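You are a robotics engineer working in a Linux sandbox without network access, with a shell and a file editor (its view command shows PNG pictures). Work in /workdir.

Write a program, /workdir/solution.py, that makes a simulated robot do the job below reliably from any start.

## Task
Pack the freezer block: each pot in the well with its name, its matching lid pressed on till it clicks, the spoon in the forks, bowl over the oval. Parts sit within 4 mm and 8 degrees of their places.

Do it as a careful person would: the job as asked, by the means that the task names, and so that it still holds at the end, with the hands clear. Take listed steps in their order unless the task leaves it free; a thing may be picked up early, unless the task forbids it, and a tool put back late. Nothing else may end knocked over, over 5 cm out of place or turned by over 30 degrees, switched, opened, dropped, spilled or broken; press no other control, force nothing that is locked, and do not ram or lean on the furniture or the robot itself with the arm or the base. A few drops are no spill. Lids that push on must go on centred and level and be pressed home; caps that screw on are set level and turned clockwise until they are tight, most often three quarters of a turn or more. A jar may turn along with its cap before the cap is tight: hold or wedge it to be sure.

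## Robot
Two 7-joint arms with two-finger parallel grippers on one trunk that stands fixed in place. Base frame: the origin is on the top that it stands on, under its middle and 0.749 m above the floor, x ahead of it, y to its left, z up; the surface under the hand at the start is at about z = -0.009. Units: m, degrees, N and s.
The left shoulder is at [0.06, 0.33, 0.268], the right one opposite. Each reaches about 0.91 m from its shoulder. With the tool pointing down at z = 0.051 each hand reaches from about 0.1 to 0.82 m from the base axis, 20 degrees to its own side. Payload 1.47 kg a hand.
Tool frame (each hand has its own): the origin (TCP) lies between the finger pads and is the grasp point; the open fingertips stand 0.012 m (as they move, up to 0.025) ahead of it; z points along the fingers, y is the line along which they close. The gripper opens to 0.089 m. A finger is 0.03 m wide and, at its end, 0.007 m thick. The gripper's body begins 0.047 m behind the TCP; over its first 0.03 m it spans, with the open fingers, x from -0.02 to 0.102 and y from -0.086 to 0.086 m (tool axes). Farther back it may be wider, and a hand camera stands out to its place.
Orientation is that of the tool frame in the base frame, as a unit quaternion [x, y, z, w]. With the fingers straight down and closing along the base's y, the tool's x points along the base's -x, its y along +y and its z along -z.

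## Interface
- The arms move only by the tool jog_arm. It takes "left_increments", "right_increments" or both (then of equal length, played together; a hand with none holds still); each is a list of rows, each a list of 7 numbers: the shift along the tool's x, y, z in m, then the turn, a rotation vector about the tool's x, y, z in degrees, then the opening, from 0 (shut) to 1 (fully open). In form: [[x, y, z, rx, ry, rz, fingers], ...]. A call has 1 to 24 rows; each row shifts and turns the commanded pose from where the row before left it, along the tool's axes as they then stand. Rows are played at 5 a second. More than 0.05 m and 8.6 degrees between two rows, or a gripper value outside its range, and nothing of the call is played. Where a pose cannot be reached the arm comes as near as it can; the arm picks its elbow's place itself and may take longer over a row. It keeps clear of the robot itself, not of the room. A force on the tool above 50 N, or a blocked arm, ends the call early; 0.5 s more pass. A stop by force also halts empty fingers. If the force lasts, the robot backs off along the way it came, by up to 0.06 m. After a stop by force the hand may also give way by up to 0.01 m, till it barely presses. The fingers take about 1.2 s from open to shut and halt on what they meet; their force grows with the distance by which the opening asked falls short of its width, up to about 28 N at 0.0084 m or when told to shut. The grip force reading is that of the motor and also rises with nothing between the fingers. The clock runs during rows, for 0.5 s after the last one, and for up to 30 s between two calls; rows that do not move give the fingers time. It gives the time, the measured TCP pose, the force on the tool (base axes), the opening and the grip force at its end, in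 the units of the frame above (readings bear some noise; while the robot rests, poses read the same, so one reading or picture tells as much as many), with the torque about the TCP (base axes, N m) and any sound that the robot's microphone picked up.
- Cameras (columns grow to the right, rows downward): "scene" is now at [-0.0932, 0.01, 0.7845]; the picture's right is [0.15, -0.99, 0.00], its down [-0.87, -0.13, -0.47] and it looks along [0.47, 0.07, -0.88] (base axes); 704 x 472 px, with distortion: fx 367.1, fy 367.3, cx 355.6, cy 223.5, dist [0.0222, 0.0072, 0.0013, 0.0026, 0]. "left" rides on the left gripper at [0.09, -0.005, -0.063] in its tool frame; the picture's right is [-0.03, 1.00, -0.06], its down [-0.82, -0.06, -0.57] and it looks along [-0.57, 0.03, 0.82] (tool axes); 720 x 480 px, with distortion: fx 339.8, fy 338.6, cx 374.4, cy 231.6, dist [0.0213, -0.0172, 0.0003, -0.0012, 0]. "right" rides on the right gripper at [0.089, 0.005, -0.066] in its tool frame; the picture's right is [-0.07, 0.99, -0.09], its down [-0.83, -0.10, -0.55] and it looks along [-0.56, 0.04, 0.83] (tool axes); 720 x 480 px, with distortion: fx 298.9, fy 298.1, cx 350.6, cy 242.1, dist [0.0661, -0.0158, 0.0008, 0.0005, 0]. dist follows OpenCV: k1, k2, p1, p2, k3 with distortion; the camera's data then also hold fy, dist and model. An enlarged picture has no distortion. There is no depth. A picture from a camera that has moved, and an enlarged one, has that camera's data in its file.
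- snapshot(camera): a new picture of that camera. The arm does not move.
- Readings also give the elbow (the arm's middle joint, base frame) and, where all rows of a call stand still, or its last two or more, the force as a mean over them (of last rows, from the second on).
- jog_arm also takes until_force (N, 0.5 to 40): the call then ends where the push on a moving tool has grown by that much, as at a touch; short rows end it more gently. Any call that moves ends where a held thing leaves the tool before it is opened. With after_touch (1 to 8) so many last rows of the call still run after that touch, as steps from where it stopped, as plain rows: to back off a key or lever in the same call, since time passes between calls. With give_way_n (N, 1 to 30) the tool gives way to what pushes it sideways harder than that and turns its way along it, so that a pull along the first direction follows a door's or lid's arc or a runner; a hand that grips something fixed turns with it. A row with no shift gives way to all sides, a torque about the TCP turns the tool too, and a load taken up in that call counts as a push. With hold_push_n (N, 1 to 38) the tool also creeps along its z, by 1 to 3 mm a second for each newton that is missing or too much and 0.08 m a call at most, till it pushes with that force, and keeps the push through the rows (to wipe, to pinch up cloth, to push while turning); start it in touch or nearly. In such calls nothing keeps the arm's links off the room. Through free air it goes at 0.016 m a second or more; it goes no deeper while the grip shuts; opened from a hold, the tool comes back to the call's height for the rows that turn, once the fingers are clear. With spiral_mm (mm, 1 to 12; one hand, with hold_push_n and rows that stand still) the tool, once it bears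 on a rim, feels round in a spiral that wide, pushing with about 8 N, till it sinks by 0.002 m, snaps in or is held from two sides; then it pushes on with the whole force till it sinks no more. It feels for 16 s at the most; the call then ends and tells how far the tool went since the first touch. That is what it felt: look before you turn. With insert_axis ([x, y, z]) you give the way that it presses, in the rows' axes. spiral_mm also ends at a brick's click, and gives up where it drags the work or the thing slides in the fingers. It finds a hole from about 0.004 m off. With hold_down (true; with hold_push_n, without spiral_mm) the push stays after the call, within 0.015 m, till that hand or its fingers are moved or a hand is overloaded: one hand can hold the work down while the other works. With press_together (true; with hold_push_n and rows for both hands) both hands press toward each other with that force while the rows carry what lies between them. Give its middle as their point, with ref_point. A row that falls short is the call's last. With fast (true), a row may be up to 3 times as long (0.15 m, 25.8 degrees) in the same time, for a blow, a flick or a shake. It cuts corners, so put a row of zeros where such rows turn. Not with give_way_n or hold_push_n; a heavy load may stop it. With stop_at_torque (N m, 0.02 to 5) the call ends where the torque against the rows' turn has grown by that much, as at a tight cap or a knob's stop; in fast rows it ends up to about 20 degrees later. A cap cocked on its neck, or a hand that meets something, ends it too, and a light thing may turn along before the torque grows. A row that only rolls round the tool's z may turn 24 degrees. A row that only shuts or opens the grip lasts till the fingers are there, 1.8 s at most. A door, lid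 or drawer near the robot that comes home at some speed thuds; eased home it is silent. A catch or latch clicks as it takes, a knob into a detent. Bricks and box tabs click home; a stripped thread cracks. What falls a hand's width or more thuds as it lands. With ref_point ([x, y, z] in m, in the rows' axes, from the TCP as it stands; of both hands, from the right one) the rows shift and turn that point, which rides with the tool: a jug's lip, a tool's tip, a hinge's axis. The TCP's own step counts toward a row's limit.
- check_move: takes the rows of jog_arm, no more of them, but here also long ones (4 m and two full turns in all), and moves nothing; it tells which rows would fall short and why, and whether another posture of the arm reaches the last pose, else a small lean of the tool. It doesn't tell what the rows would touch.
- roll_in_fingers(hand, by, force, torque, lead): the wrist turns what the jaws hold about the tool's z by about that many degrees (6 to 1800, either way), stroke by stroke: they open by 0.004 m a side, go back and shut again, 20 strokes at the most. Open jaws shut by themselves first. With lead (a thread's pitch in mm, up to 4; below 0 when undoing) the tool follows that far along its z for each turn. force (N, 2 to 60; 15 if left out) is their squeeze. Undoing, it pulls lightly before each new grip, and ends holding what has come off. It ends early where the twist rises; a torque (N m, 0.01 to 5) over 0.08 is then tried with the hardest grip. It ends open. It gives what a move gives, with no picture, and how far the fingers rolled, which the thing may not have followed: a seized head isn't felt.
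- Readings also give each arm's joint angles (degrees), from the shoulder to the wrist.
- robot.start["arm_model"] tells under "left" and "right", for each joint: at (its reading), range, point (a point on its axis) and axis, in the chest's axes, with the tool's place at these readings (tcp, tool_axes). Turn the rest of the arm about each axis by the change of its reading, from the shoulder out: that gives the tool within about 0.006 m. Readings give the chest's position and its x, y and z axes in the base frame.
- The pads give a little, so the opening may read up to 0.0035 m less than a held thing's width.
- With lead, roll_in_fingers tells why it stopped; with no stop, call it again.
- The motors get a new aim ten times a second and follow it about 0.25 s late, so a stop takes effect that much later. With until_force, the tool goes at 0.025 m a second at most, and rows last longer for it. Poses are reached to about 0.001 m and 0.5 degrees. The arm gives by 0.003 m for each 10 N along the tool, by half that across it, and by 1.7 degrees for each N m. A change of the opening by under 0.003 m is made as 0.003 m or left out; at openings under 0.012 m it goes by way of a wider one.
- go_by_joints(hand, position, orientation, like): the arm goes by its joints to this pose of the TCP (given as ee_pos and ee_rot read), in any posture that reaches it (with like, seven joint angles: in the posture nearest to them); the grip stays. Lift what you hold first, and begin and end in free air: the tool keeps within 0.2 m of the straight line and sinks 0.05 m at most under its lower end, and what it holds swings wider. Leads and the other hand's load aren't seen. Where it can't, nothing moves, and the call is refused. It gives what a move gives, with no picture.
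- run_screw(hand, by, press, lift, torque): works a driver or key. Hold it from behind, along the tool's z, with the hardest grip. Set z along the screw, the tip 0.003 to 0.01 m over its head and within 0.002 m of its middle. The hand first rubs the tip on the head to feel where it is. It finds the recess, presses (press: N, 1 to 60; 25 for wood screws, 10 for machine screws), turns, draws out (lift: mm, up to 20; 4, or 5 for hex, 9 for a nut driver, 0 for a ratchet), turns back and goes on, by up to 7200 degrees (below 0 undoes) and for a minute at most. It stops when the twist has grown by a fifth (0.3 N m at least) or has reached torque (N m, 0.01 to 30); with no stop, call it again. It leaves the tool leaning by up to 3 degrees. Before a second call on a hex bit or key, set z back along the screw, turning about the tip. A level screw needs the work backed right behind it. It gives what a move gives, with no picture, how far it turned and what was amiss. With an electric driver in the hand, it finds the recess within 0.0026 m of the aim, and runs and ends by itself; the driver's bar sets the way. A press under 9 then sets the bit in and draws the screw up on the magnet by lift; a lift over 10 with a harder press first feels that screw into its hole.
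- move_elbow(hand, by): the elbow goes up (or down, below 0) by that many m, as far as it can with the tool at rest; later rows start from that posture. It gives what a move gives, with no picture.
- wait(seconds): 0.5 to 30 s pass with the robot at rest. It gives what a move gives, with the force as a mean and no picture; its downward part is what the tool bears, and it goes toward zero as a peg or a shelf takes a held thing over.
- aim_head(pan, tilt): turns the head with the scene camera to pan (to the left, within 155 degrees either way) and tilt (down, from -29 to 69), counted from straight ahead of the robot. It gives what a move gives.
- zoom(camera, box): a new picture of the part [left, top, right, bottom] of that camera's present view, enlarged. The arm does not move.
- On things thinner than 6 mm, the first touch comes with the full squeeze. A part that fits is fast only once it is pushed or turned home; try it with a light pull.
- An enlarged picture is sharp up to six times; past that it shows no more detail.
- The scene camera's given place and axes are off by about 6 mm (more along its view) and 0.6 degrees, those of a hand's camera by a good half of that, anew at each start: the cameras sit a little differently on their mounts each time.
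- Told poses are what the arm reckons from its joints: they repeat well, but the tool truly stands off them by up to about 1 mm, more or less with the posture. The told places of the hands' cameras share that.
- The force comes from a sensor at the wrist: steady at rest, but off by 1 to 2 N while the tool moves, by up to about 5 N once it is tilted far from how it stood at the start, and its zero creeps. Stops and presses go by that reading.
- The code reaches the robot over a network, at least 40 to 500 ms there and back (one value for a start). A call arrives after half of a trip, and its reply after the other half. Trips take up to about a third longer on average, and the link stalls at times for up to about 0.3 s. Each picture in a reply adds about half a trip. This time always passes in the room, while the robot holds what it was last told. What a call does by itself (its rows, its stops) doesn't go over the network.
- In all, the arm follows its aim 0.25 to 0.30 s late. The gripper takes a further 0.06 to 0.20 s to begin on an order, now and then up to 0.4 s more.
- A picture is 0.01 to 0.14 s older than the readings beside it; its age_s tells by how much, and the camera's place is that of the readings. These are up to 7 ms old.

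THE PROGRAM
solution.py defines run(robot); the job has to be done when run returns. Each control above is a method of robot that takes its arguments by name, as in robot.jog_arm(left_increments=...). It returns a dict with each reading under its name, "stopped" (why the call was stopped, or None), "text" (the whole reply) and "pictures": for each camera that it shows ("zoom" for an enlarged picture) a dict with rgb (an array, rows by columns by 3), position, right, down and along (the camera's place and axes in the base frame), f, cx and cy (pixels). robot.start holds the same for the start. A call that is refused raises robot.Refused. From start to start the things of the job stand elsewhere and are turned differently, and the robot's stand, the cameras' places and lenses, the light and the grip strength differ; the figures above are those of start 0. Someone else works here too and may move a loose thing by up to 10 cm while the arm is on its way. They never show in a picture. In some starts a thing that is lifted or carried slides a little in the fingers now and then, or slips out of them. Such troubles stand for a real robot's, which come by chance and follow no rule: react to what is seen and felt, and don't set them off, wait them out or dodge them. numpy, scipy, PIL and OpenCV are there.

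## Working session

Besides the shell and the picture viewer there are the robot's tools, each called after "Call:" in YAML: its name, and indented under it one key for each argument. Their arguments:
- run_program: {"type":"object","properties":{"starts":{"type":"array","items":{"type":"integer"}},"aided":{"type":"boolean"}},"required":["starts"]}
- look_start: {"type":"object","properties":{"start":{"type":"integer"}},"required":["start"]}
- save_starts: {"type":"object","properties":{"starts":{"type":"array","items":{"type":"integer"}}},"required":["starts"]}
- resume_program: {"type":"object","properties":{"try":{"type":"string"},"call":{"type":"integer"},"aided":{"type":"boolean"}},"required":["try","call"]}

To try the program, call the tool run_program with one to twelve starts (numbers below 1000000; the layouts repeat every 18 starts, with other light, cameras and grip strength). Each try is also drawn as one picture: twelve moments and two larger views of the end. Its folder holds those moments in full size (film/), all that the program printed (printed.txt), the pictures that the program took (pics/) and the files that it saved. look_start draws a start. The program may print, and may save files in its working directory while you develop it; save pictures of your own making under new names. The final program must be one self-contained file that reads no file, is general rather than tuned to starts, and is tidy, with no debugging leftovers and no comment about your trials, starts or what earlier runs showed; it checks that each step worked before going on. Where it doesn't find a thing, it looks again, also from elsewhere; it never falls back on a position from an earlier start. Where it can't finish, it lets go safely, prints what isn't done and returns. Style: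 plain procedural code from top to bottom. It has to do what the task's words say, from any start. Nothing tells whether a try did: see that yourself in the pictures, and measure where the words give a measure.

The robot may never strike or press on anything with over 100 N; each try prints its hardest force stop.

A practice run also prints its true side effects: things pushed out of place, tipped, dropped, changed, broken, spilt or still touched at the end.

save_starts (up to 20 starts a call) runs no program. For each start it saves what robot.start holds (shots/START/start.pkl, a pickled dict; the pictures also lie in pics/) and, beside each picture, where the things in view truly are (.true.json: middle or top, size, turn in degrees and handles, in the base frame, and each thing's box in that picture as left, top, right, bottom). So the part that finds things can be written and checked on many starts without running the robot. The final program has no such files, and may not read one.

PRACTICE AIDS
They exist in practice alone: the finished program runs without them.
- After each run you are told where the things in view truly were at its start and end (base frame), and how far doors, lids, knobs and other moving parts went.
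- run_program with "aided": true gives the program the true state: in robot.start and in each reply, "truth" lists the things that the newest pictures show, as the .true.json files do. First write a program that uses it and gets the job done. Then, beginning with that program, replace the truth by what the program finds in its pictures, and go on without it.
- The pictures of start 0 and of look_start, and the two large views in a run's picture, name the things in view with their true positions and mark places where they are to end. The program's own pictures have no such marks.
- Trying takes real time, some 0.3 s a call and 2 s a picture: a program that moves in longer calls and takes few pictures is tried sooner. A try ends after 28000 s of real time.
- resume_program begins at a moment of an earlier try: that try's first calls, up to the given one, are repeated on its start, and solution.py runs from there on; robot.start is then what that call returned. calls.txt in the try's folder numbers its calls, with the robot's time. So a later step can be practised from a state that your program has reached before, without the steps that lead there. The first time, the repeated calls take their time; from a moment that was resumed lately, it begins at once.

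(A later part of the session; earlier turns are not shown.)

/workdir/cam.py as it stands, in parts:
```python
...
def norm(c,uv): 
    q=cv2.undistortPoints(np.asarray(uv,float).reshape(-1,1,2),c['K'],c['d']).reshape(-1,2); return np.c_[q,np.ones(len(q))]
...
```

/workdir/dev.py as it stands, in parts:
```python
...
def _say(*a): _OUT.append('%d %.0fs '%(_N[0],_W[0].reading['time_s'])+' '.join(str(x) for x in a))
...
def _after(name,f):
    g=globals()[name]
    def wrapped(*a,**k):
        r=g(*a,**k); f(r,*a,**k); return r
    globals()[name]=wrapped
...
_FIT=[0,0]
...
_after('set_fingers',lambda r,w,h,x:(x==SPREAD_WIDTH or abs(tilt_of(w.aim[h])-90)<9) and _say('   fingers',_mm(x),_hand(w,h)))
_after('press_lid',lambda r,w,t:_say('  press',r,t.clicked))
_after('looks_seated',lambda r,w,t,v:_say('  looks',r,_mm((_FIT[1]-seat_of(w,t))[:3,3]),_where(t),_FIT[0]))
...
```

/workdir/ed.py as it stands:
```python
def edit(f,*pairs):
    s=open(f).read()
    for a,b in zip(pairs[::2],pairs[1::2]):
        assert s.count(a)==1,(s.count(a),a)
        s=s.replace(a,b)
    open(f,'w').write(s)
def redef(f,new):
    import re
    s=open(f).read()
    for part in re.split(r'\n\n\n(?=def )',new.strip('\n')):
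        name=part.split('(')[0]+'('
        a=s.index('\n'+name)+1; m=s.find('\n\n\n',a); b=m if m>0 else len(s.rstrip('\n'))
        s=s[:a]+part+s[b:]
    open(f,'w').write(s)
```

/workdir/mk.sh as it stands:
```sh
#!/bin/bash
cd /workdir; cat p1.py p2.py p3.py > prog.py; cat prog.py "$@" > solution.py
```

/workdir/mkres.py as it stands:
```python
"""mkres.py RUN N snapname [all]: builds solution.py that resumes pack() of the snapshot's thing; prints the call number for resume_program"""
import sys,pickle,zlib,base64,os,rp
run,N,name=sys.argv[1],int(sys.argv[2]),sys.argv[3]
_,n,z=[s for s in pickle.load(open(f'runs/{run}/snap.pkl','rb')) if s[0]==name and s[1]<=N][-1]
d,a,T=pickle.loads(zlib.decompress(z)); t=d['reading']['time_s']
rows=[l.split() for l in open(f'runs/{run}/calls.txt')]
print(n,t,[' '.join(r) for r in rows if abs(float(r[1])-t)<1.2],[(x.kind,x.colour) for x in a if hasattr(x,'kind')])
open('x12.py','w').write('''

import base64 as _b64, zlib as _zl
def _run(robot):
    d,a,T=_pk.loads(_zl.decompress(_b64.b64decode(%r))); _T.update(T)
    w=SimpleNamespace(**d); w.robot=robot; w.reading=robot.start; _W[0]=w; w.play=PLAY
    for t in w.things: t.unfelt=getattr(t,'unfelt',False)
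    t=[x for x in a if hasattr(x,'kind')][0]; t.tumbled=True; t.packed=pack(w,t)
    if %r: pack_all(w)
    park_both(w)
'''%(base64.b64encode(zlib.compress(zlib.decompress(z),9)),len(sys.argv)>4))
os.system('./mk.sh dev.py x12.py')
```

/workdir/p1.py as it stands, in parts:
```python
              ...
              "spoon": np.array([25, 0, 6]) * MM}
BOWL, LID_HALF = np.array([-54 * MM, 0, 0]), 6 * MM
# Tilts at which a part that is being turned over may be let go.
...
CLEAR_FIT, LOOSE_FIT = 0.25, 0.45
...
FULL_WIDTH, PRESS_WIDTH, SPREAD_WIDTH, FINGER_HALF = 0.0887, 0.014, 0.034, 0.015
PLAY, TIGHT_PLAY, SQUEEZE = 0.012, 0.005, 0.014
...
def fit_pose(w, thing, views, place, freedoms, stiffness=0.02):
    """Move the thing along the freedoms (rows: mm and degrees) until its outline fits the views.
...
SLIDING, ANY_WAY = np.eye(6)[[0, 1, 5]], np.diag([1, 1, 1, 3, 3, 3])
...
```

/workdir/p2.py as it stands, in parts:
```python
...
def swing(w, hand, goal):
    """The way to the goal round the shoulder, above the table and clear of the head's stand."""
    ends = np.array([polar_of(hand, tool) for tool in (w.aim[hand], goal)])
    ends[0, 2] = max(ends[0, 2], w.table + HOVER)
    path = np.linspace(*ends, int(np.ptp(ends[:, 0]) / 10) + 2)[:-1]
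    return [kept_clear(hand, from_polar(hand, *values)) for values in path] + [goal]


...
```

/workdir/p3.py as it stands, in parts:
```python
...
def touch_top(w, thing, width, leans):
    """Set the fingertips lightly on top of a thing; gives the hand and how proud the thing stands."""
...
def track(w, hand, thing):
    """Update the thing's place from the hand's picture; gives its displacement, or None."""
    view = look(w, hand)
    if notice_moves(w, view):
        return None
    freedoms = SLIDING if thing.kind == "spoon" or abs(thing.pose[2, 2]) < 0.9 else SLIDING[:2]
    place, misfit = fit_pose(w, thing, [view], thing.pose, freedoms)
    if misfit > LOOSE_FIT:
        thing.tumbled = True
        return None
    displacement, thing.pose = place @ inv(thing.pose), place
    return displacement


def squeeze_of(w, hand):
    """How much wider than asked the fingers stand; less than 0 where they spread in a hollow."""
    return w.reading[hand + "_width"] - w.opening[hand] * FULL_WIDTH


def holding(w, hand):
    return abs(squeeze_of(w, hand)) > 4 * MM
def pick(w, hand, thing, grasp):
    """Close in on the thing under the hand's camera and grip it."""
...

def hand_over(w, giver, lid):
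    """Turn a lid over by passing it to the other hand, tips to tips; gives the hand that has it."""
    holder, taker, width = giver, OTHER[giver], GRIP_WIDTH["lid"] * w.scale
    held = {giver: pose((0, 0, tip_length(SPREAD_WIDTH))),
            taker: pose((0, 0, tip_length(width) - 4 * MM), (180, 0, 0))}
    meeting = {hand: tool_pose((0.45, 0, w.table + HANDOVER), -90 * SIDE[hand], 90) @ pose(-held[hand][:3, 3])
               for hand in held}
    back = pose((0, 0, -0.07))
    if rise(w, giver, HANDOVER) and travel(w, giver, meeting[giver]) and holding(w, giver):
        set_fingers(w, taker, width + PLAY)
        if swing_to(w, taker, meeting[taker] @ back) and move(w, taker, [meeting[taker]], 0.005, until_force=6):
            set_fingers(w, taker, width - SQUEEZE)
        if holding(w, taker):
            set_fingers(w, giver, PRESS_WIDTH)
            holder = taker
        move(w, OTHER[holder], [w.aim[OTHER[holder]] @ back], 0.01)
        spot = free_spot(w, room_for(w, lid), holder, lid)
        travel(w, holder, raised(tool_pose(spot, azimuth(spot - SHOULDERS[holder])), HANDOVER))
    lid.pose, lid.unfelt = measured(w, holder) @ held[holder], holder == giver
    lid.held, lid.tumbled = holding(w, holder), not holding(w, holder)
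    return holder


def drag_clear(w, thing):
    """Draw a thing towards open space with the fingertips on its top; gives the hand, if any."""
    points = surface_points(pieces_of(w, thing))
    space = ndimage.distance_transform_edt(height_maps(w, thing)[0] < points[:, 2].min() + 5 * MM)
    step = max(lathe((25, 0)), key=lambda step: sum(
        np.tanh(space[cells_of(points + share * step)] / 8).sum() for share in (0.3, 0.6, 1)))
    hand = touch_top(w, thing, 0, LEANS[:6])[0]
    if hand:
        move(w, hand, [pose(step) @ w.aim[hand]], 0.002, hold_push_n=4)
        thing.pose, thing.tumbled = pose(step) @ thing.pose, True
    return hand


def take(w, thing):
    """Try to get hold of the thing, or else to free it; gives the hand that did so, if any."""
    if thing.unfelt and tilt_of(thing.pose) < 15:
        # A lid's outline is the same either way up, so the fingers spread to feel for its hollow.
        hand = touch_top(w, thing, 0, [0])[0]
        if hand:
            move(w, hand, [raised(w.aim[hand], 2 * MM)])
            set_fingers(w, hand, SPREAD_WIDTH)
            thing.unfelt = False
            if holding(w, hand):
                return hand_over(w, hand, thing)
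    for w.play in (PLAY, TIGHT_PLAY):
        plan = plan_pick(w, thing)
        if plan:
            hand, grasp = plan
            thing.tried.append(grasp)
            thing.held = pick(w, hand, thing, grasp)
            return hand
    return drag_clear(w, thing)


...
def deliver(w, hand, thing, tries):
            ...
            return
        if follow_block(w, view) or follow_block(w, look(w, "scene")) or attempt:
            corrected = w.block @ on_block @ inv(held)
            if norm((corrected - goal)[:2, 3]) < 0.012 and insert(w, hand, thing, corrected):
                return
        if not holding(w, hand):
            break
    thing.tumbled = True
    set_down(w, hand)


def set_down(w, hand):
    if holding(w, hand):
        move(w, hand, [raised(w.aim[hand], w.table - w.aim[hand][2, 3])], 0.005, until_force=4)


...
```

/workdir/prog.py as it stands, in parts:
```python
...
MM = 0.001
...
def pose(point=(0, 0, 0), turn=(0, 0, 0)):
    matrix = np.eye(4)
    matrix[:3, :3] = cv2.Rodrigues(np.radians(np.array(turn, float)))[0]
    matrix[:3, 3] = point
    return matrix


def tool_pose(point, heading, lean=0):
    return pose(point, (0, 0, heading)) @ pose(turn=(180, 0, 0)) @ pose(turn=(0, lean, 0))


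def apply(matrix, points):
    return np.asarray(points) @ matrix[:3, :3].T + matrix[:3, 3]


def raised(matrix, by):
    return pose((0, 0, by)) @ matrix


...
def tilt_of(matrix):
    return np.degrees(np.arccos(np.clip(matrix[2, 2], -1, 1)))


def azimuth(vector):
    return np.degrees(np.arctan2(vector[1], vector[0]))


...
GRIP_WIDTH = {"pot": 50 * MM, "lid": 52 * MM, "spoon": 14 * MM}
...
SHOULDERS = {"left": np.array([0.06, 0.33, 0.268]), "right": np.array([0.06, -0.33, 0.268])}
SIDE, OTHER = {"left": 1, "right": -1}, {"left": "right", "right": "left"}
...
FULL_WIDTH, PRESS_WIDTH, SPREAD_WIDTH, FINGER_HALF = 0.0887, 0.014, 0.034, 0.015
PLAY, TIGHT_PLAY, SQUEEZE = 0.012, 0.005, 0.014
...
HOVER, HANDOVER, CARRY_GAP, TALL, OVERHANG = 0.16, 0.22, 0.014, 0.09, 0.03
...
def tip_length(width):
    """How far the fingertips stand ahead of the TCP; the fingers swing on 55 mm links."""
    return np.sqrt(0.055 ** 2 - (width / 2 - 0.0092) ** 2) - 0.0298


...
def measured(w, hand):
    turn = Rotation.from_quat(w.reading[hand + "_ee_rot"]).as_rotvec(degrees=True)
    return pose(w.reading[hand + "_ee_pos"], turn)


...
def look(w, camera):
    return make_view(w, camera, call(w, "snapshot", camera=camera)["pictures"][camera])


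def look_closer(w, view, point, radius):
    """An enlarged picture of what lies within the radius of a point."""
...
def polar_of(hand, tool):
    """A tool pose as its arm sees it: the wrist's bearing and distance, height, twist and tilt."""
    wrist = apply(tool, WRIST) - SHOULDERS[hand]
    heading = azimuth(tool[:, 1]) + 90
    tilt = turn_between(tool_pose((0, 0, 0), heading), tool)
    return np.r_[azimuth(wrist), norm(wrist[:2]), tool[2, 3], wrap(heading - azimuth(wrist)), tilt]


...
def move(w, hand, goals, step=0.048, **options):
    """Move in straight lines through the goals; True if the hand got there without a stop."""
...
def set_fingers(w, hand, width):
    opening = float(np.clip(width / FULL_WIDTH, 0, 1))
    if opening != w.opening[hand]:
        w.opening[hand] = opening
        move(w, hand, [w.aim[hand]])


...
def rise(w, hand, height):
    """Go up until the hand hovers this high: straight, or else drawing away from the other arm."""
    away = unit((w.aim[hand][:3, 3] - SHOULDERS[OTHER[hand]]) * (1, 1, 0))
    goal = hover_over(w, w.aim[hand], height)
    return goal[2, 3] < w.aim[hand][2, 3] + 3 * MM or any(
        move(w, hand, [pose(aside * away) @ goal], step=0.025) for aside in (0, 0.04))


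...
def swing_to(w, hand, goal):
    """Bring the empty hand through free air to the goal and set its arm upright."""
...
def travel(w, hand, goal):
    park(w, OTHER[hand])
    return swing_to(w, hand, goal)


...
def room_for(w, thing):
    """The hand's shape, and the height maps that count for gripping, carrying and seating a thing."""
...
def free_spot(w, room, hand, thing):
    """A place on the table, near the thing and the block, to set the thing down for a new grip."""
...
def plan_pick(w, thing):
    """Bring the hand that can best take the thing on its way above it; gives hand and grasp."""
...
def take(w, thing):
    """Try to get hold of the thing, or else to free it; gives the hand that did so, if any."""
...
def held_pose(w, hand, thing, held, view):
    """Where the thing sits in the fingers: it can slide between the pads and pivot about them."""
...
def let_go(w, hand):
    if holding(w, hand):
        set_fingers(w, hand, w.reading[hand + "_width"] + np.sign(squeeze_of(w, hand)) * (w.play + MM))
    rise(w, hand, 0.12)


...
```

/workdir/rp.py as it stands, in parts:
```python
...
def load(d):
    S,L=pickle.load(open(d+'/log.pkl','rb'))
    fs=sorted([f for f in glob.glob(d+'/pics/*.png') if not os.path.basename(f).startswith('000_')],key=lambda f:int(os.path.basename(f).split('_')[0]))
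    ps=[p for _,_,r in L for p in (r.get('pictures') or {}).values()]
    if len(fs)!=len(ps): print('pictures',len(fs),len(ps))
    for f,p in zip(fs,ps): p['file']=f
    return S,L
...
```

```bash
cd /workdir && cut -c1-190 runs/024_start7/log.txt | head -24; ls runs/024_start7/film | tr '\n' ' '
```

```text
8 650s   block True [242.7, -208.0, 16.8] 146.61
8 650s   INSPECT True pea lid [280.4, -194.1, 39.3] tilt 46.9 TUMBLED err [0.4, -1.1, 0.3] truetilt 46 0.44
10 656s PLAN pea lid ('left', [-64.54, 0.68, 0.06, 13.64, 0.0, -27.0, 0.0])
11 656s   track pea lid [280.6, -194.4, 39.3] tilt 46.9 err [0.6, -1.4, 0.3] truetilt 46 0.02
13 658s   track pea lid [279.6, -193.3, 39.3] tilt 46.9 err [-0.4, -0.3, 0.3] truetilt 46 0.03
14 662s    move True {'until_force': 6} left [278.6, -192.2, 62.0] w64.0 F[-0.4, 0.0, -0.2] J[63, 53, 3, 64, 4, 89, 14] off [-0.4, 0.4, 0.2]
15 663s   pick True left [278.6, -192.3, 62.2] w50.7 F[-0.4, -0.1, -0.1] J[63, 53, 3, 64, 4, 89, 14]
16 663s   held [10.9, -0.2, 18.8] change [-0.7, -0.1, -0.9] 0.3 pea lid [279.5, -193.0, 40.5] tilt 46.6 err [-0.5, -0.0, 1.5] truetilt 47 0.03
20 667s   held [11.1, -0.4, 18.9] change [0.2, -0.3, 0.1] 0.2 pea lid [377.6, -27.6, 22.1] tilt 20.6 err [-0.4, 0.4, 1.1] truetilt 20 0.01
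21 669s    move False {'until_force': 4} left [369.0, -19.9, 26.4] w50.7 F[-0.3, 0.0, -0.1] J[53, 20, -5, 129, 3, 32, 2] off [-1.2, 0.8, 10.2]
31 685s   INSPECT True pea lid [377.3, -25.6, -1.2] tilt 0.0 TUMBLED err [0.3, 0.4, 0.8] truetilt 0 0.04
36 694s    move True {'until_force': 6} right [377.1, -25.4, 41.0] w0.0 F[-0.2, 0.1, -0.2] J[43, 14, 0, 135, 0, 31, -106] off [-0.2, 0.2, -0.2]
37 696s    move False {'until_force': 3} right [377.4, -25.0, 28.7] w0.0 F[-0.3, -0.4, 0.4] J[43, 16, 1, 135, 0, 29, -106] off [0.1, 0.6, 15.5]
37 696s   touch 0 right -0.5
39 699s    fingers 34.0 right [377.3, -24.8, 31.0] w34.1 F[0.0, -0.2, -0.1] J[43, 15, 1, 135, 0, 30, -106]
43 707s PLAN pea lid ('left', [-46.82, 0.52, 0.02, 16.82, 0.0, -10.0, 0.0])
44 707s   track pea lid [377.2, -25.9, -1.2] tilt 0.0 err [0.2, 0.1, 0.8] truetilt 0 0.03
46 710s   track pea lid [376.8, -25.7, -1.2] tilt 0.0 err [-0.2, 0.3, 0.8] truetilt 0 0.03
47 712s    move True {'until_force': 6} left [375.4, -25.0, 20.7] w64.0 F[-0.5, -0.1, -0.5] J[45, 26, 2, 118, 3, 46, 15] off [0.0, -0.1, 0.8]
48 714s   pick True left [375.3, -25.0, 20.7] w51.5 F[-0.6, 0.2, -0.5] J[45, 26, 2, 118, 3, 45, 15]
52 718s   held [4.8, 0.2, 21.2] change [-0.4, 0.2, -0.1] 1.4 pea lid [219.8, -242.6, 66.6] tilt 1.5 err [-0.2, -0.6, 0.6] truetilt 0 0.02
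52 718s   block True [242.2, -207.5, 16.8] 146.59
53 719s    move True {'until_force': 8} left [218.0, -241.5, 79.5] w51.5 F[-0.3, 0.2, -0.5] J[68, 35, 5, 93, 6, 55, 69] off [0.1, 0.1, 0.9]
54 721s    move False {'until_force': 9, 'give_way_n': 2} left [217.7, -242.2, 69.5] w51.5 F[-0.5, 0.3, 1.1] J[68, 36, 5, 94, 6, 54, 69] off [-0.2, -0.6, 5.9]
00_0s.png 01_28s.png 02_67s.png 03_92s.png 04_119s.png 05_182s.png 06_234s.png 07_339s.png 08_422s.png 09_534s.png 10_699s.png 11_743s.png 
```

```bash
cd /workdir && export OMP_NUM_THREADS=1 OPENBLAS_NUM_THREADS=1; grep "PLAN.* lid" runs/023_start25/log.txt | head -1; cat > x13.py <<'EOF'


def _upturn(w,lid,where):
    w.current=lid; a=take(w,lid); b=OTHER[a]; width=GRIP_WIDTH['lid']*w.scale
    held={b:pose((0,0,tip_length(SPREAD_WIDTH))),a:held_pose(w,a,lid,inv(measured(w,a))@lid.pose,look(w,a))}
    M={h:tool_pose((0.45,0,w.table+HANDOVER),-90*SIDE[h],90) for h in held}
    M[b]=M[b]@pose(-held[b][:3,3]); lean=polar_of(a,w.aim[a])[5]; M[a]=M[a]@pose(turn=(0,lean,0))@pose(-held[a][:3,3]); back=pose((0,0,-.07))
    rise(w,a,HANDOVER); _say('rev',travel(w,a,M[a])); set_fingers(w,b,0)
    _say('rev',swing_to(w,b,M[b]@back),move(w,b,[M[b]],.005,until_force=6)); set_fingers(w,b,SPREAD_WIDTH); set_fingers(w,a,width+PLAY)
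    move(w,a,[w.aim[a]@back],.01)
    spot=free_spot(w,room_for(w,lid),b,lid) if where is None else apply(w.block,np.array(where)*w.scale)
    tool=tool_pose(spot,azimuth(spot-SHOULDERS[b])); travel(w,b,raised(tool,HANDOVER)); move(w,b,[raised(tool,.075)],.02)
    move(w,b,[tool],.003,until_force=4); let_go(w,b); lid.held=False; lid.pose=pose(spot); lid.tumbled=True; _say('SPOILT 0')
_pack=pack
def pack(w,t):
    lids=[x for x in w.things if x.kind=='lid']
    for lid,where in zip(lids,(None,(.04,0,0),w.wells[lids[2].colour])):
        _upturn(w,lid,where); lid.packed=_pack(w,lid)
EOF
N=$(grep "PLAN.* lid" runs/023_start25/log.txt | head -1 | cut -d' ' -f1); python3 mkres.py 023_start25 $N pack; ./mk.sh dev.py x12.py x13.py
```

```text
185 319s PLAN pea lid ('left', [-49.18, 0.63, 0.02, 19.18, 0.0, -0.0, 0.0])
182 312.7 ['181 312.7 s jog_arm', '182 313.1 s snapshot'] [('lid', 'green')]
```

Call:
resume_program:
  try: "023_start25"
  call: 182
  aided: true

```text
start 25: the program ran to its end; ended at 1268 s after 476 calls; force stops 0; side effects: none; picture: runs/025_start25/film.png
truly, at the start (base frame, m): freezer block middle [0.266, -0.197, 0.011], turned 147.0 degrees; carrot pot middle [0.221, 0.063, 0.015], turned -51.0 degrees; pea pot middle [0.469, 0.074, 0.015], turned 152.0 degrees; beetroot pot middle [0.153, 0.033, 0.015], turned 145.0 degrees; pumpkin pot middle [0.381, -0.009, 0.015], turned 56.0 degrees; tomato pot middle [0.221, 0.19, 0.015], turned -75.0 degrees; lentil pot middle [0.409, 0.187, 0.015], turned 11.0 degrees; weaning spoon middle [0.518, -0.581, -0.001], turned 127.0 degrees; orange pot lid middle [0.379, -0.642, -0.002], turned -101.0 degrees; green pot lid middle [0.473, -0.148, -0.002], turned 58.0 degrees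; purple pot lid middle [0.568, -0.283, -0.002], turned -104.0 degrees; red pot lid middle [0.396, -0.463, -0.002], turned 94.0 degrees; brown pot lid middle [0.61, -0.431, -0.002], turned -168.0 degrees
truly, at the end (base frame, m): freezer block middle [0.267, -0.198, 0.011], turned 147.0 degrees; carrot pot middle [0.301, -0.293, 0.023], turned -105.0 degrees; pea pot middle [0.233, -0.251, 0.023], turned 111.0 degrees; beetroot pot middle [0.167, -0.207, 0.023], turned 102.0 degrees; pumpkin pot middle [0.344, -0.225, 0.023], turned 27.0 degrees; tomato pot middle [0.278, -0.182, 0.023], turned -110.0 degrees; lentil pot middle [0.211, -0.139, 0.023], turned -33.0 degrees; weaning spoon middle [0.518, -0.581, -0.001], turned 127.0 degrees; orange pot lid middle [0.301, -0.293, 0.046], turned 104.0 degrees; green pot lid middle [0.233, -0.251, 0.046], turned 29.0 degrees; purple pot lid middle [0.152, -0.32, -0.002], turned -127.0 degrees; yellow pot lid middle [0.164, -0.473, -0.002], turned 65.0 degrees; red pot lid middle [0.396, -0.463, -0.002], turned 94.0 degrees; brown pot lid middle [0.61, -0.431, -0.002], turned -168.0 degrees
calls 473 cpu 73
```

```bash
cd /workdir && grep "rev\|fingers\|HANDOVER\|SPOILT\|INSPECT\|touch 0 \|REFUSED\|STOP\|PACKED\|FAILED\|DRAG" runs/025_start25/log.txt | sed -E 's/ J\[[^]]*\]//; s/, /,/g; s/  +/ /g' | cut -c1-150 | head -70
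```

```text
13 338s rev True
16 349s rev True True
17 351s fingers 34.0 left [450.3,23.5,212.8] w34.3 F[0.6,-0.5,2.0]
18 353s fingers 63.7 right [449.5,-18.6,212.2] w64.3 F[-0.5,0.1,0.3]
26 377s SPOILT 0
35 392s INSPECT False carrot lid ? 0.01
49 408s INSPECT True carrot lid [321.6,428.5,-1.3] tilt 0.0 TUMBLED err [-79.4,98.5,-579.3] truetilt 158 0.03
56 426s touch 0 left -8.1
58 429s fingers 34.0 left [322.0,428.6,23.1] w34.8 F[0.3,1.2,0.7]
66 442s SWING FAILED [20.63,0.33,0.18,0.0,-0.0,-8.0,-0.0] left [321.1,415.4,177.2] w88.3 F[0.5,0.9,0.5]
66 442s SWING FAILED [20.63,0.24,0.16,0.0,-0.0,22.0,-0.0] left [321.1,415.4,177.2] w88.3 F[0.5,0.9,0.5]
73 457s INSPECT True carrot lid [329.4,449.5,-1.3] tilt 0.0 TUMBLED err [0.4,0.5,0.7] truetilt 180 0.06
76 465s SWING FAILED [23.92,0.29,0.15,-23.92,0.0,0.0,0.0] left [392.7,329.6,599.5] w88.3 F[0.8,0.7,0.6]
76 465s SWING FAILED [23.92,0.29,0.15,-98.92,0.0,0.0,0.0] left [392.7,329.6,599.5] w88.3 F[0.8,0.7,0.6]
76 465s SWING FAILED [23.92,0.29,0.15,156.08,0.0,0.0,0.0] left [392.7,329.6,599.5] w88.3 F[0.8,0.7,0.6]
76 465s SWING FAILED [23.92,0.29,0.15,-143.92,0.0,0.0,0.0] left [392.7,329.6,599.5] w88.3 F[0.8,0.7,0.6]
76 465s SWING FAILED [23.92,0.29,0.15,21.08,0.0,0.0,0.0] left [392.7,329.6,599.5] w88.3 F[0.8,0.7,0.6]
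76 465s SWING FAILED [23.92,0.29,0.15,111.08,0.0,0.0,0.0] left [392.7,329.6,599.5] w88.3 F[0.8,0.7,0.6]
76 465s SWING FAILED [23.92,0.29,0.15,66.08,0.0,0.0,0.0] left [392.7,329.6,599.5] w88.3 F[0.8,0.7,0.6]
76 465s touch 0 None inf
100 506s INSPECT True carrot lid [320.4,220.2,0.9] tilt 3.0 TUMBLED err [0.4,-0.8,2.9] truetilt 180 0.06
106 521s touch 0 right -11.9
108 524s fingers 34.0 right [320.3,220.4,22.5] w34.3 F[-0.4,0.5,-0.4]
124 553s INSPECT True carrot lid [317.8,218.6,0.8] tilt 2.8 TUMBLED err [-3.2,-1.4,-129.2] truetilt 179 0.06
130 568s touch 0 right -11.8
132 572s fingers 34.0 right [317.9,218.2,22.7] w34.8 F[-0.8,0.4,-0.2]
148 603s INSPECT True carrot lid [276.7,185.5,-1.3] tilt 0.0 TUMBLED err [-1.3,-0.5,0.7] truetilt 180 0.07
154 618s touch 0 right -8.3
156 621s fingers 34.0 right [276.8,185.2,22.8] w34.8 F[-0.2,0.6,-0.4]
168 646s INSPECT True carrot lid [315.5,137.2,-1.3] tilt 0.0 TUMBLED err [38.5,-42.8,-135.3] truetilt 170 0.04
174 660s touch 0 right -8.1
176 663s fingers 34.0 right [315.1,137.3,22.7] w34.3 F[-0.4,0.3,-0.1]
190 692s INSPECT True carrot lid [251.2,50.9,-1.3] tilt 0.0 TUMBLED err [-0.8,-1.1,0.7] truetilt 180 0.1
196 707s touch 0 right -8.3
198 710s fingers 34.0 right [251.1,51.2,22.7] w34.3 F[0.0,0.7,0.1]
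210 734s INSPECT True carrot lid [259.3,45.0,-1.3] tilt 0.0 TUMBLED err [5.3,-1.0,-135.3] truetilt 171 0.04
216 749s touch 0 right -8.0
218 752s fingers 34.0 right [259.7,45.0,23.0] w34.3 F[-0.3,0.2,-0.2]
230 775s INSPECT True carrot lid [286.8,36.3,-1.3] tilt 0.0 TUMBLED err [21.8,-5.7,-135.3] truetilt 170 0.04
236 790s touch 0 right -8.3
238 793s fingers 34.0 right [287.1,36.5,22.8] w34.8 F[-0.1,0.3,-0.3]
250 816s INSPECT True carrot lid [275.5,29.7,-1.3] tilt 0.0 TUMBLED err [-0.5,-0.3,0.7] truetilt 180 0.04
256 830s touch 0 right -8.4
258 834s fingers 34.0 right [275.3,30.3,22.7] w34.8 F[-0.2,0.4,-0.1]
270 857s INSPECT True carrot lid [282.7,15.1,-1.3] tilt 0.0 TUMBLED err [-0.3,-0.9,0.7] truetilt 180 0.04
276 871s touch 0 right -8.2
278 874s fingers 34.0 right [283.1,15.1,22.7] w34.8 F[0.0,0.4,-0.2]
290 897s INSPECT True carrot lid [250.0,17.9,-1.3] tilt 0.0 TUMBLED err [-0.0,-0.1,0.7] truetilt 180 0.05
296 912s touch 0 right -8.4
298 915s fingers 34.0 right [250.1,18.5,22.7] w34.3 F[-0.4,0.5,-0.1]
310 938s INSPECT True carrot lid [211.0,-83.4,22.5] tilt 0.5 TUMBLED err [-1.0,-0.4,0.5] truetilt 0 0.36
316 952s touch 0 right -0.5
318 955s fingers 34.0 right [211.4,-83.3,54.6] w33.6 F[-0.6,1.0,0.7]
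343 1005s PACKED carrot lid [299.4,-293.4,46.6] tilt 0.0 err [-1.6,-0.4,0.6] truetilt 0
354 1027s REFUSED go_by_joints it found no way there; nothing moved
354 1027s SWING FAILED [-9.46,0.4,0.21,-80.54,0.0,90.0,0.0] left [472.4,-148.8,212.8] w51.6 F[-0.2,1.9,0.7]
354 1027s rev False
355 1029s REFUSED go_by_joints it found no way there; nothing moved
355 1029s SWING FAILED [-1.71,0.39,0.21,91.71,0.0,90.0,0.0] right [392.2,-329.8,599.6] w0.0 F[-0.5,0.7,-0.5]
358 1041s rev False False
359 1043s fingers 34.0 right [418.3,-195.2,428.6] w34.0 F[-0.6,-0.2,-0.6]
366 1060s SPOILT 0
379 1086s INSPECT False pea lid ? 1.0
398 1108s INSPECT True pea lid [471.6,-148.4,-1.3] tilt 0.0 TUMBLED err [-0.4,-0.4,0.7] truetilt 0 0.02
404 1122s touch 0 right -0.2
406 1125s fingers 34.0 right [472.3,-148.2,30.7] w34.0 F[-0.4,0.7,0.2]
431 1173s PACKED pea lid [233.2,-250.0,46.6] tilt 0.0 err [0.2,1.0,0.6] truetilt 0
444 1198s rev True
447 1208s rev True True
448 1210s fingers 34.0 left [449.9,23.6,212.7] w34.3 F[0.7,0.5,0.9]
```

```bash
cd /workdir && export OMP_NUM_THREADS=1 OPENBLAS_NUM_THREADS=1; cat > t9.py <<'EOF'
from sn import *
S,L=rp.load('runs/025_start25')
for n,h in ((17,'left'),(18,'left'),(58,'left'),(108,'right'),(132,'right'),(156,'right'),(318,'right'),(406,'right')):
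    r=L[n-1][2]; print(n,r[h+'_width'],r[h+'_grip_force'])
for n in range(58,320):
    nm,k,r=L[n-1]
    for t in r.get('truth') or []:
        if t['name']=='orange pot lid' and t['centre'][2]>.08 and nm=='snapshot' and k['camera']!='scene':
            h=k['camera']; rd=next(x for _,_,x in L[n-1::-1] if 'left_ee_pos' in x); w=SimpleNamespace(reading=rd); tool=measured(w,h)
            print(n,h,rd[h+'_width'],apply(inv(tool),t['centre'])*1e3,t['tilt'],round(tilt_of(tool))); im=rp.rgb(r['pictures'][h])['rgb']
cv2.imwrite('o.png',np.uint8(im)[...,::-1])
EOF
python3 t9.py
```

```text
pictures 106 105
17 0.0343 0.0
18 0.0348 0.1
58 0.0348 0.0
108 0.0343 0.0
132 0.0348 0.1
156 0.0348 0.1
318 0.0336 0.1
406 0.034 0.0
62 left 0.0348 [ 0.02 -0.26 23.04] 169 170
112 right 0.0343 [ 0.4   0.21 22.5 ] 179 180
136 right 0.0348 [ 0.03 -0.4  22.62] 170 170
160 right 0.0348 [-0.07 -0.24 22.66] 170 170
180 right 0.0343 [ 0.27 -0.03 22.28] 170 170
202 right 0.0343 [-0.14  0.52 22.67] 171 170
222 right 0.0343 [-0.46  0.09 22.73] 170 170
242 right 0.0348 [ 0.44  0.59 22.46] 170 170
262 right 0.0348 [-0.02 -0.07 22.26] 170 170
282 right 0.0348 [-0.12  0.06 22.26] 170 170
302 right 0.0343 [-0.29 -0.34 22.89] 170 170
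```

View /workdir/o.png

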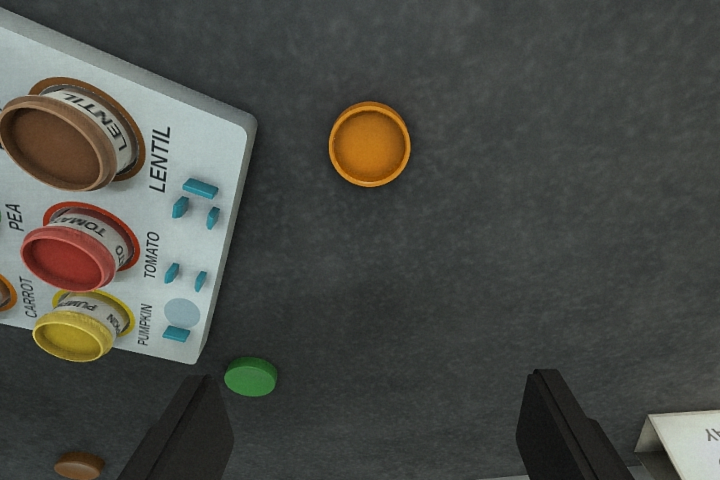

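```bash
cd /workdir && export OMP_NUM_THREADS=1 OPENBLAS_NUM_THREADS=1; cat > e1.py <<'EOF'
from ed import *
edit('p2.py','''    path = np.linspace(*ends, int(np.ptp(ends[:, 0]) / 10) + 2)[:-1]
''','''    bearing, _, _, _, *tilt = abs(ends[1] - ends[0])
    path = np.linspace(*ends, int(max(bearing / 10, norm(tilt) / 7.5)) + 2)[:-1]
''')
EOF
python3 e1.py; cat > x14.py <<'EOF'


def pack(w,lid):
    w.current=lid; a=take(w,lid); b=OTHER[a]; width=GRIP_WIDTH['lid']*w.scale
    held={b:pose((0,0,tip_length(SPREAD_WIDTH)-.002)),a:held_pose(w,a,lid,inv(measured(w,a))@lid.pose,look(w,a))}
    M={h:tool_pose((0.45,0,w.table+HANDOVER),-90*SIDE[h],90) for h in held}
    M[b]=M[b]@pose(-held[b][:3,3]); lean=polar_of(a,w.aim[a])[5]; M[a]=M[a]@pose(turn=(0,lean,0))@pose(-held[a][:3,3]); back=pose((0,0,-.07))
    rise(w,a,HANDOVER); _say('rev',travel(w,a,M[a]),w.scale); set_fingers(w,b,0)
    _say('rev',swing_to(w,b,M[b]@back),move(w,b,[M[b]],.005,until_force=6))
    ims=[]
    for x in (14,17.5,21,24.5,28,31.5):
        set_fingers(w,b,x*MM); _say('force',w.reading[b+'_grip_force'])
        ims.append(cv2.resize(look_closer(w,look(w,b),np.array([.45,0,w.table+HANDOVER]),.03).rgb,(360,240)))
    cv2.imwrite('spread.png',np.vstack([np.hstack(ims[:3]),np.hstack(ims[3:])])[...,::-1]*1.5)
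    set_fingers(w,b,0.014)
EOF
./mk.sh dev.py x12.py x14.py
```

```text
(no output)
```

Call:
resume_program:
  try: "023_start25"
  call: 182
  aided: true

```text
start 25: the program ran to its end; ended at 384 s after 43 calls; force stops 0; side effects: none; picture: runs/026_start25/film.png
truly, at the start (base frame, m): freezer block middle [0.266, -0.197, 0.011], turned 147.0 degrees; carrot pot middle [0.221, 0.063, 0.015], turned -51.0 degrees; pea pot middle [0.469, 0.074, 0.015], turned 152.0 degrees; beetroot pot middle [0.153, 0.033, 0.015], turned 145.0 degrees; pumpkin pot middle [0.381, -0.009, 0.015], turned 56.0 degrees; tomato pot middle [0.221, 0.19, 0.015], turned -75.0 degrees; lentil pot middle [0.409, 0.187, 0.015], turned 11.0 degrees; weaning spoon middle [0.518, -0.581, -0.001], turned 127.0 degrees; orange pot lid middle [0.379, -0.642, -0.002], turned -101.0 degrees; green pot lid middle [0.473, -0.148, -0.002], turned 58.0 degrees; purple pot lid middle [0.568, -0.283, -0.002], turned -104.0 degrees; red pot lid middle [0.396, -0.463, -0.002], turned 94.0 degrees; brown pot lid middle [0.61, -0.431, -0.002], turned -168.0 degrees
truly, at the end (base frame, m): freezer block middle [0.267, -0.198, 0.011], turned 147.0 degrees; carrot pot middle [0.3, -0.293, 0.023], turned -105.0 degrees; pea pot middle [0.233, -0.25, 0.023], turned 111.0 degrees; beetroot pot middle [0.167, -0.207, 0.023], turned 102.0 degrees; pumpkin pot middle [0.344, -0.225, 0.023], turned 27.0 degrees; tomato pot middle [0.278, -0.181, 0.023], turned -110.0 degrees; lentil pot middle [0.211, -0.137, 0.023], turned -34.0 degrees; weaning spoon middle [0.518, -0.581, -0.001], turned 127.0 degrees; orange pot lid middle [0.379, -0.642, -0.002], turned -101.0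 degrees; green pot lid middle [0.677, 0.094, -0.002], turned 180.0 degrees; purple pot lid middle [0.568, -0.283, -0.002], turned -104.0 degrees; yellow pot lid middle [0.164, -0.473, -0.002], turned 65.0 degrees; red pot lid middle [0.396, -0.463, -0.002], turned 94.0 degrees; brown pot lid middle [0.61, -0.431, -0.002], turned -168.0 degrees
[ WARN:0@50.636] global loadsave.cpp:1063 imwrite_ Unsupported depth image for selected encoder is fallbacked to CV_8U.
calls 43 cpu 3
```

```bash
cd /workdir && grep "rev\|fingers\|force \|REFUSED\|STOP" runs/026_start25/log.txt | sed -E 's/, /,/g; s/  +/ /g' | cut -c1-150 | head -20
```

```text
13 339s rev True 0.9941896415246856
17 350s rev True True
18 352s fingers 14.0 right [450.4,-22.9,212.2] w13.7 F[0.6,-1.6,0.0] J[6,14,4,136,98,84,-151]
18 352s force 0.0
21 354s fingers 17.5 right [450.9,-22.7,212.4] w17.5 F[0.5,-1.9,-0.1] J[6,14,4,136,98,84,-151]
21 354s force 0.0
24 356s fingers 21.0 right [449.9,-22.9,212.4] w19.9 F[-0.1,-1.7,0.0] J[6,14,4,137,98,84,-151]
24 356s force 0.0
27 359s fingers 24.5 right [450.3,-22.7,212.3] w23.6 F[-0.9,-2.1,0.0] J[6,14,4,136,98,84,-151]
27 359s force 0.1
30 361s fingers 28.0 right [449.7,-22.7,212.6] w27.6 F[-0.5,-2.6,-0.9] J[6,14,4,136,98,84,-151]
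30 361s force 0.0
33 364s fingers 31.5 right [449.9,-22.4,212.5] w31.6 F[-0.9,-2.7,-0.4] J[6,14,4,136,98,84,-151]
33 364s force 0.1
36 367s fingers 14.0 right [450.3,-22.8,212.4] w13.7 F[-0.2,-2.8,0.1] J[6,14,4,136,98,84,-151]
37 369s STOP stopped in row 4 (left hand): the held thing left the tool; the commanded pose is now the measured one
```

View /workdir/runs/026_start25/spread.png

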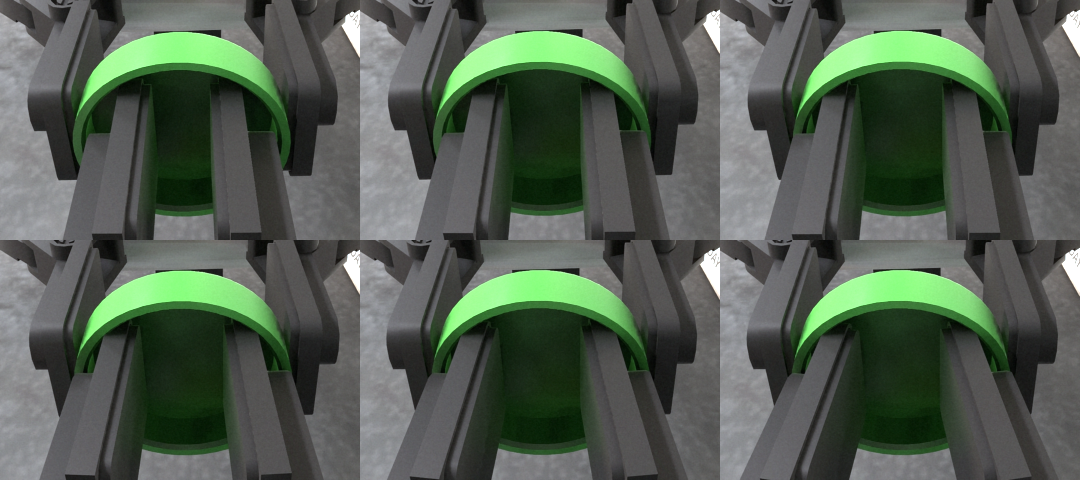

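```bash
cd /workdir && export OMP_NUM_THREADS=1 OPENBLAS_NUM_THREADS=1
cat > e1.py <<'EOF'
from ed import *
redef('p3.py','''
def hand_over(w, giver, lid):
    """Turn a lid over by passing it to the other hand, tips to tips; gives the hand that has it."""
    taker, width, back = OTHER[giver], GRIP_WIDTH["lid"] * w.scale, pose((0, 0, -0.07))
    held = {giver: ON_FINGERTIPS, taker: pose((0, 0, tip_length(width) - 4 * MM), (180, 0, 0))}
    meeting = {hand: tool_pose((0.45, 0, w.table + HANDOVER), -90 * SIDE[hand], 90)
               @ pose(-held[hand][:3, 3]) for hand in held}
    if travel(w, giver, meeting[giver]) and swing_to(w, taker, meeting[taker] @ back):
        set_fingers(w, taker, width + PLAY)
        move(w, taker, [meeting[taker]], 0.004, until_force=3)
        set_fingers(w, taker, width - SQUEEZE)
    lid.held = holding(w, taker)
    holder, idle = (taker, giver) if lid.held else (giver, taker)
    set_fingers(w, idle, PRESS_WIDTH if lid.held else FULL_WIDTH)
    move(w, idle, [w.aim[idle] @ back], 0.01)
    spot = free_spot(w, room_for(w, lid), holder, lid)
    travel(w, holder, raised(tool_pose(spot, azimuth(spot - SHOULDERS[holder])), HANDOVER))
    if not lid.held:
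        lower(w, giver)
        set_fingers(w, giver, PRESS_WIDTH)
    lid.pose, lid.tumbled = measured(w, holder) @ held[holder], not lid.held
    return holder


def take(w, thing):
    """Try to get hold of the thing, or else to free it; gives the hand that did so, if any."""
    giver = thing.unfelt and tilt_of(thing.pose) < 15 and lift_by_hollow(w, thing)
    if giver:
        return hand_over(w, giver, thing)
    for w.play in (PLAY, TIGHT_PLAY):
        plan = plan_pick(w, thing)
        if plan:
            hand, grasp = plan
            thing.tried.append(grasp)
            thing.held = pick(w, hand, thing, grasp)
            return hand
    return drag_clear(w, thing)


def holding(w, hand):
    return w.reading[hand + "_width"] > w.opening[hand] * FULL_WIDTH + 4 * MM


def let_go(w, hand):
    if holding(w, hand):
        set_fingers(w, hand, w.reading[hand + "_width"] + w.play + MM)
    rise(w, hand, 0.12)


def set_down(w, hand):
    move(w, hand, [raised(w.aim[hand], w.table - w.aim[hand][2, 3])], 0.005, until_force=4)
''')
edit('p3.py','''def squeeze_of(w, hand):
    """How much wider than asked the fingers stand; less than 0 where they spread in a hollow."""
    return w.reading[hand + "_width"] - w.opening[hand] * FULL_WIDTH


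''','','def set_down(w, hand):','def lower(w, hand):',
'''    thing.tumbled = True
    set_down(w, hand)''','''    thing.tumbled = True
    if holding(w, hand):
        lower(w, hand)''',
'''        set_down(w, hand)
        let_go''','''        if holding(w, hand):
            lower(w, hand)
        let_go''',
'def hand_over(','''def lift_by_hollow(w, lid):
    """Spread the fingers on the middle of a lid and rise; gives the hand if the lid came along.

    A lid's outline is the same either way up, but only an upturned one can be lifted like this.
    """
    hand = touch_top(w, lid, 0, [0])[0]
    if not hand:
        return None
    move(w, hand, [raised(w.aim[hand], 2 * MM)])
    set_fingers(w, hand, SPREAD_WIDTH)
    rise(w, hand, HANDOVER)
    lid.unfelt = False
    misfit = fit_pose(w, lid, [look(w, hand)], measured(w, hand) @ ON_FINGERTIPS, SLIDING, 1)[1]
    return hand if misfit < LOOSE_FIT else None


def hand_over(''')
edit('p1.py','BOWL, LID_HALF = np.array([-54 * MM, 0, 0]), 6 * MM','BOWL, ON_FINGERTIPS = np.array([-54 * MM, 0, 0]), pose((0, 0, 22.5 * MM))')
edit('dev.py',"_after('press_lid'","_after('lift_by_hollow',lambda r,w,t:_say('  HOLLOW',r,_FIT[0]))\n_after('press_lid'")
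edit('x13.py','pose((0,0,tip_length(SPREAD_WIDTH)))','ON_FINGERTIPS','let_go(w,b);','set_fingers(w,b,PRESS_WIDTH); let_go(w,b);','move(w,b,[tool],.003,until_force=4);','move(w,b,[tool],.003,until_force=3); move(w,b,[raised(w.aim[b],.002)]);')
EOF
python3 e1.py; grep -n LID_HALF p?.py; ./mk.sh dev.py x12.py x13.py
```

```text
(no output)
```

Call:
resume_program:
  try: "023_start25"
  call: 182
  aided: true

```text
start 25: the program ran to its end; ended at 981 s after 319 calls; force stops 0; side effects: none; picture: runs/027_start25/film.png
truly, at the start (base frame, m): freezer block middle [0.266, -0.197, 0.011], turned 147.0 degrees; carrot pot middle [0.221, 0.063, 0.015], turned -51.0 degrees; pea pot middle [0.469, 0.074, 0.015], turned 152.0 degrees; beetroot pot middle [0.153, 0.033, 0.015], turned 145.0 degrees; pumpkin pot middle [0.381, -0.009, 0.015], turned 56.0 degrees; tomato pot middle [0.221, 0.19, 0.015], turned -75.0 degrees; lentil pot middle [0.409, 0.187, 0.015], turned 11.0 degrees; weaning spoon middle [0.518, -0.581, -0.001], turned 127.0 degrees; orange pot lid middle [0.379, -0.642, -0.002], turned -101.0 degrees; green pot lid middle [0.473, -0.148, -0.002], turned 58.0 degrees; purple pot lid middle [0.568, -0.283, -0.002], turned -104.0 degrees; red pot lid middle [0.396, -0.463, -0.002], turned 94.0 degrees; brown pot lid middle [0.61, -0.431, -0.002], turned -168.0 degrees
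truly, at the end (base frame, m): freezer block middle [0.267, -0.198, 0.011], turned 147.0 degrees; carrot pot middle [0.3, -0.294, 0.023], turned -104.0 degrees; pea pot middle [0.234, -0.251, 0.023], turned 111.0 degrees; beetroot pot middle [0.168, -0.206, 0.023], turned 102.0 degrees; pumpkin pot middle [0.344, -0.225, 0.023], turned 27.0 degrees; tomato pot middle [0.278, -0.182, 0.023], turned -110.0 degrees; lentil pot middle [0.211, -0.138, 0.023], turned -34.0 degrees; weaning spoon middle [0.518, -0.581, -0.001], turned 127.0 degrees; orange pot lid middle [0.3, -0.294, 0.046], turned 105.0 degrees; green pot lid middle [0.234, -0.251, 0.046], turned 88.0 degrees; purple pot lid middle [0.168, -0.206, 0.046], turned 125.0 degrees; yellow pot lid middle [0.164, -0.473, -0.002], turned 65.0 degrees; red pot lid middle [0.396, -0.463, -0.002], turned 94.0 degrees; brown pot lid middle [0.61, -0.431, -0.002], turned -168.0 degrees
calls 318 cpu 25
```

```bash
cd /workdir && grep "rev\|HOLLOW\|HANDOVER\|SPOILT\|INSPECT\|touch 0 \|REFUSED\|STOP\|PACKED\|FAILED\|DRAG\|  held\|'until_force': 3} .*450" runs/027_start25/log.txt | sed -E 's/ J\[[^]]*\]//; s/, /,/g; s/  +/ /g' | cut -c1-150 | head -50
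```

```text
11 331s held [0.0,-0.1,18.7] change [-0.0,-0.3,-0.1] 0.4 carrot lid [378.8,-641.8,-1.2] tilt 0.4 err [-0.2,0.2,0.8] truetilt 0 0.01
14 340s rev True
18 352s rev True True
32 385s SPOILT 0
41 402s INSPECT True carrot lid [398.1,-42.7,-1.3] tilt 0.0 TUMBLED err [0.1,-0.7,0.7] truetilt 180 0.05
47 416s touch 0 right -8.6
51 422s HOLLOW right 0.1
66 461s HANDOVER right left True left [398.1,-41.3,212.9] w51.2 F[0.4,0.9,0.7]
70 468s held [1.1,-0.2,17.8] change [1.1,-0.2,-0.9] 0.1 carrot lid [300.0,-293.8,67.5] tilt 0.2 err [1.0,-0.8,1.5] truetilt 0 0.02
82 492s PACKED carrot lid [299.4,-293.3,46.6] tilt 0.0 err [-0.6,0.7,0.6] truetilt 0
91 505s held [-0.1,0.0,18.5] change [0.6,-0.4,-0.4] 0.7 pea lid [473.2,-148.2,-0.9] tilt 0.7 err [0.2,-0.2,1.1] truetilt 0 0.01
95 515s rev True
99 526s rev True True
113 559s SPOILT 0
126 584s INSPECT True pea lid [221.5,-193.9,25.8] tilt 8.3 TUMBLED err [-0.5,-0.9,3.8] truetilt 180 0.29
134 605s touch 0 left -14.8
138 610s HOLLOW left 0.12
154 652s HANDOVER left right True right [363.6,-20.0,213.1] w50.8 F[-0.4,0.4,-0.1]
158 656s held [-0.9,-0.3,18.2] change [-0.9,-0.3,-0.5] 0.8 pea lid [369.4,-24.2,12.6] tilt 0.8 err [-0.6,-0.2,-0.4] truetilt 0 0.01
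174 686s held [4.4,0.2,21.0] change [0.0,0.4,0.1] 1.1 pea lid [232.8,-250.5,67.0] tilt 1.0 err [-0.2,-0.5,-0.0] truetilt 0 0.02
186 709s PACKED pea lid [233.0,-250.4,46.6] tilt 0.0 err [-1.0,0.6,0.6] truetilt 0
197 729s held [10.4,0.1,21.1] change [0.0,0.5,0.1] 0.3 beetroot lid [567.0,-283.1,-1.4] tilt 0.3 err [-0.0,-0.1,0.6] truetilt 0 0.02
201 739s rev True
205 750s rev True True
213 770s REFUSED go_by_joints it found no way there; nothing moved
213 770s SWING FAILED [-78.78,0.55,0.24,0.0,0.0,0.0,0.0] left [416.5,-169.9,224.7] w34.8 F[0.9,1.9,0.9]
218 781s SPOILT 0
231 806s INSPECT True beetroot lid [166.4,-207.7,55.1] tilt 5.5 TUMBLED err [-0.6,-0.7,3.1] truetilt 180 1.22
231 806s touch 0 None inf
231 806s HOLLOW None 1.22
243 831s held [6.4,-0.2,19.8] change [1.8,-1.1,1.0] 5.3 beetroot lid [175.3,39.5,13.3] tilt 5.4 err [0.3,-1.5,1.3] truetilt 174 0.02
256 855s INSPECT True beetroot lid [174.2,39.8,-1.3] tilt 0.0 TUMBLED err [-0.8,-0.2,0.7] truetilt 180 0.06
262 870s touch 0 right -8.2
266 876s HOLLOW right 0.13
282 918s HANDOVER right left True left [174.3,40.5,212.2] w50.8 F[-0.2,1.7,0.6]
286 922s held [1.5,-0.1,17.3] change [1.5,-0.1,-1.3] 1.3 beetroot lid [175.0,39.2,13.8] tilt 1.3 err [-0.0,0.2,0.8] truetilt 0 0.01
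304 956s held [10.6,0.3,19.9] change [0.3,0.4,-0.7] 0.2 beetroot lid [167.3,-207.1,67.5] tilt 0.3 err [0.3,-0.1,0.5] truetilt 0 0.02
316 977s PACKED beetroot lid [166.5,-207.0,46.6] tilt 0.0 err [-1.5,-1.0,0.6] truetilt 0
```

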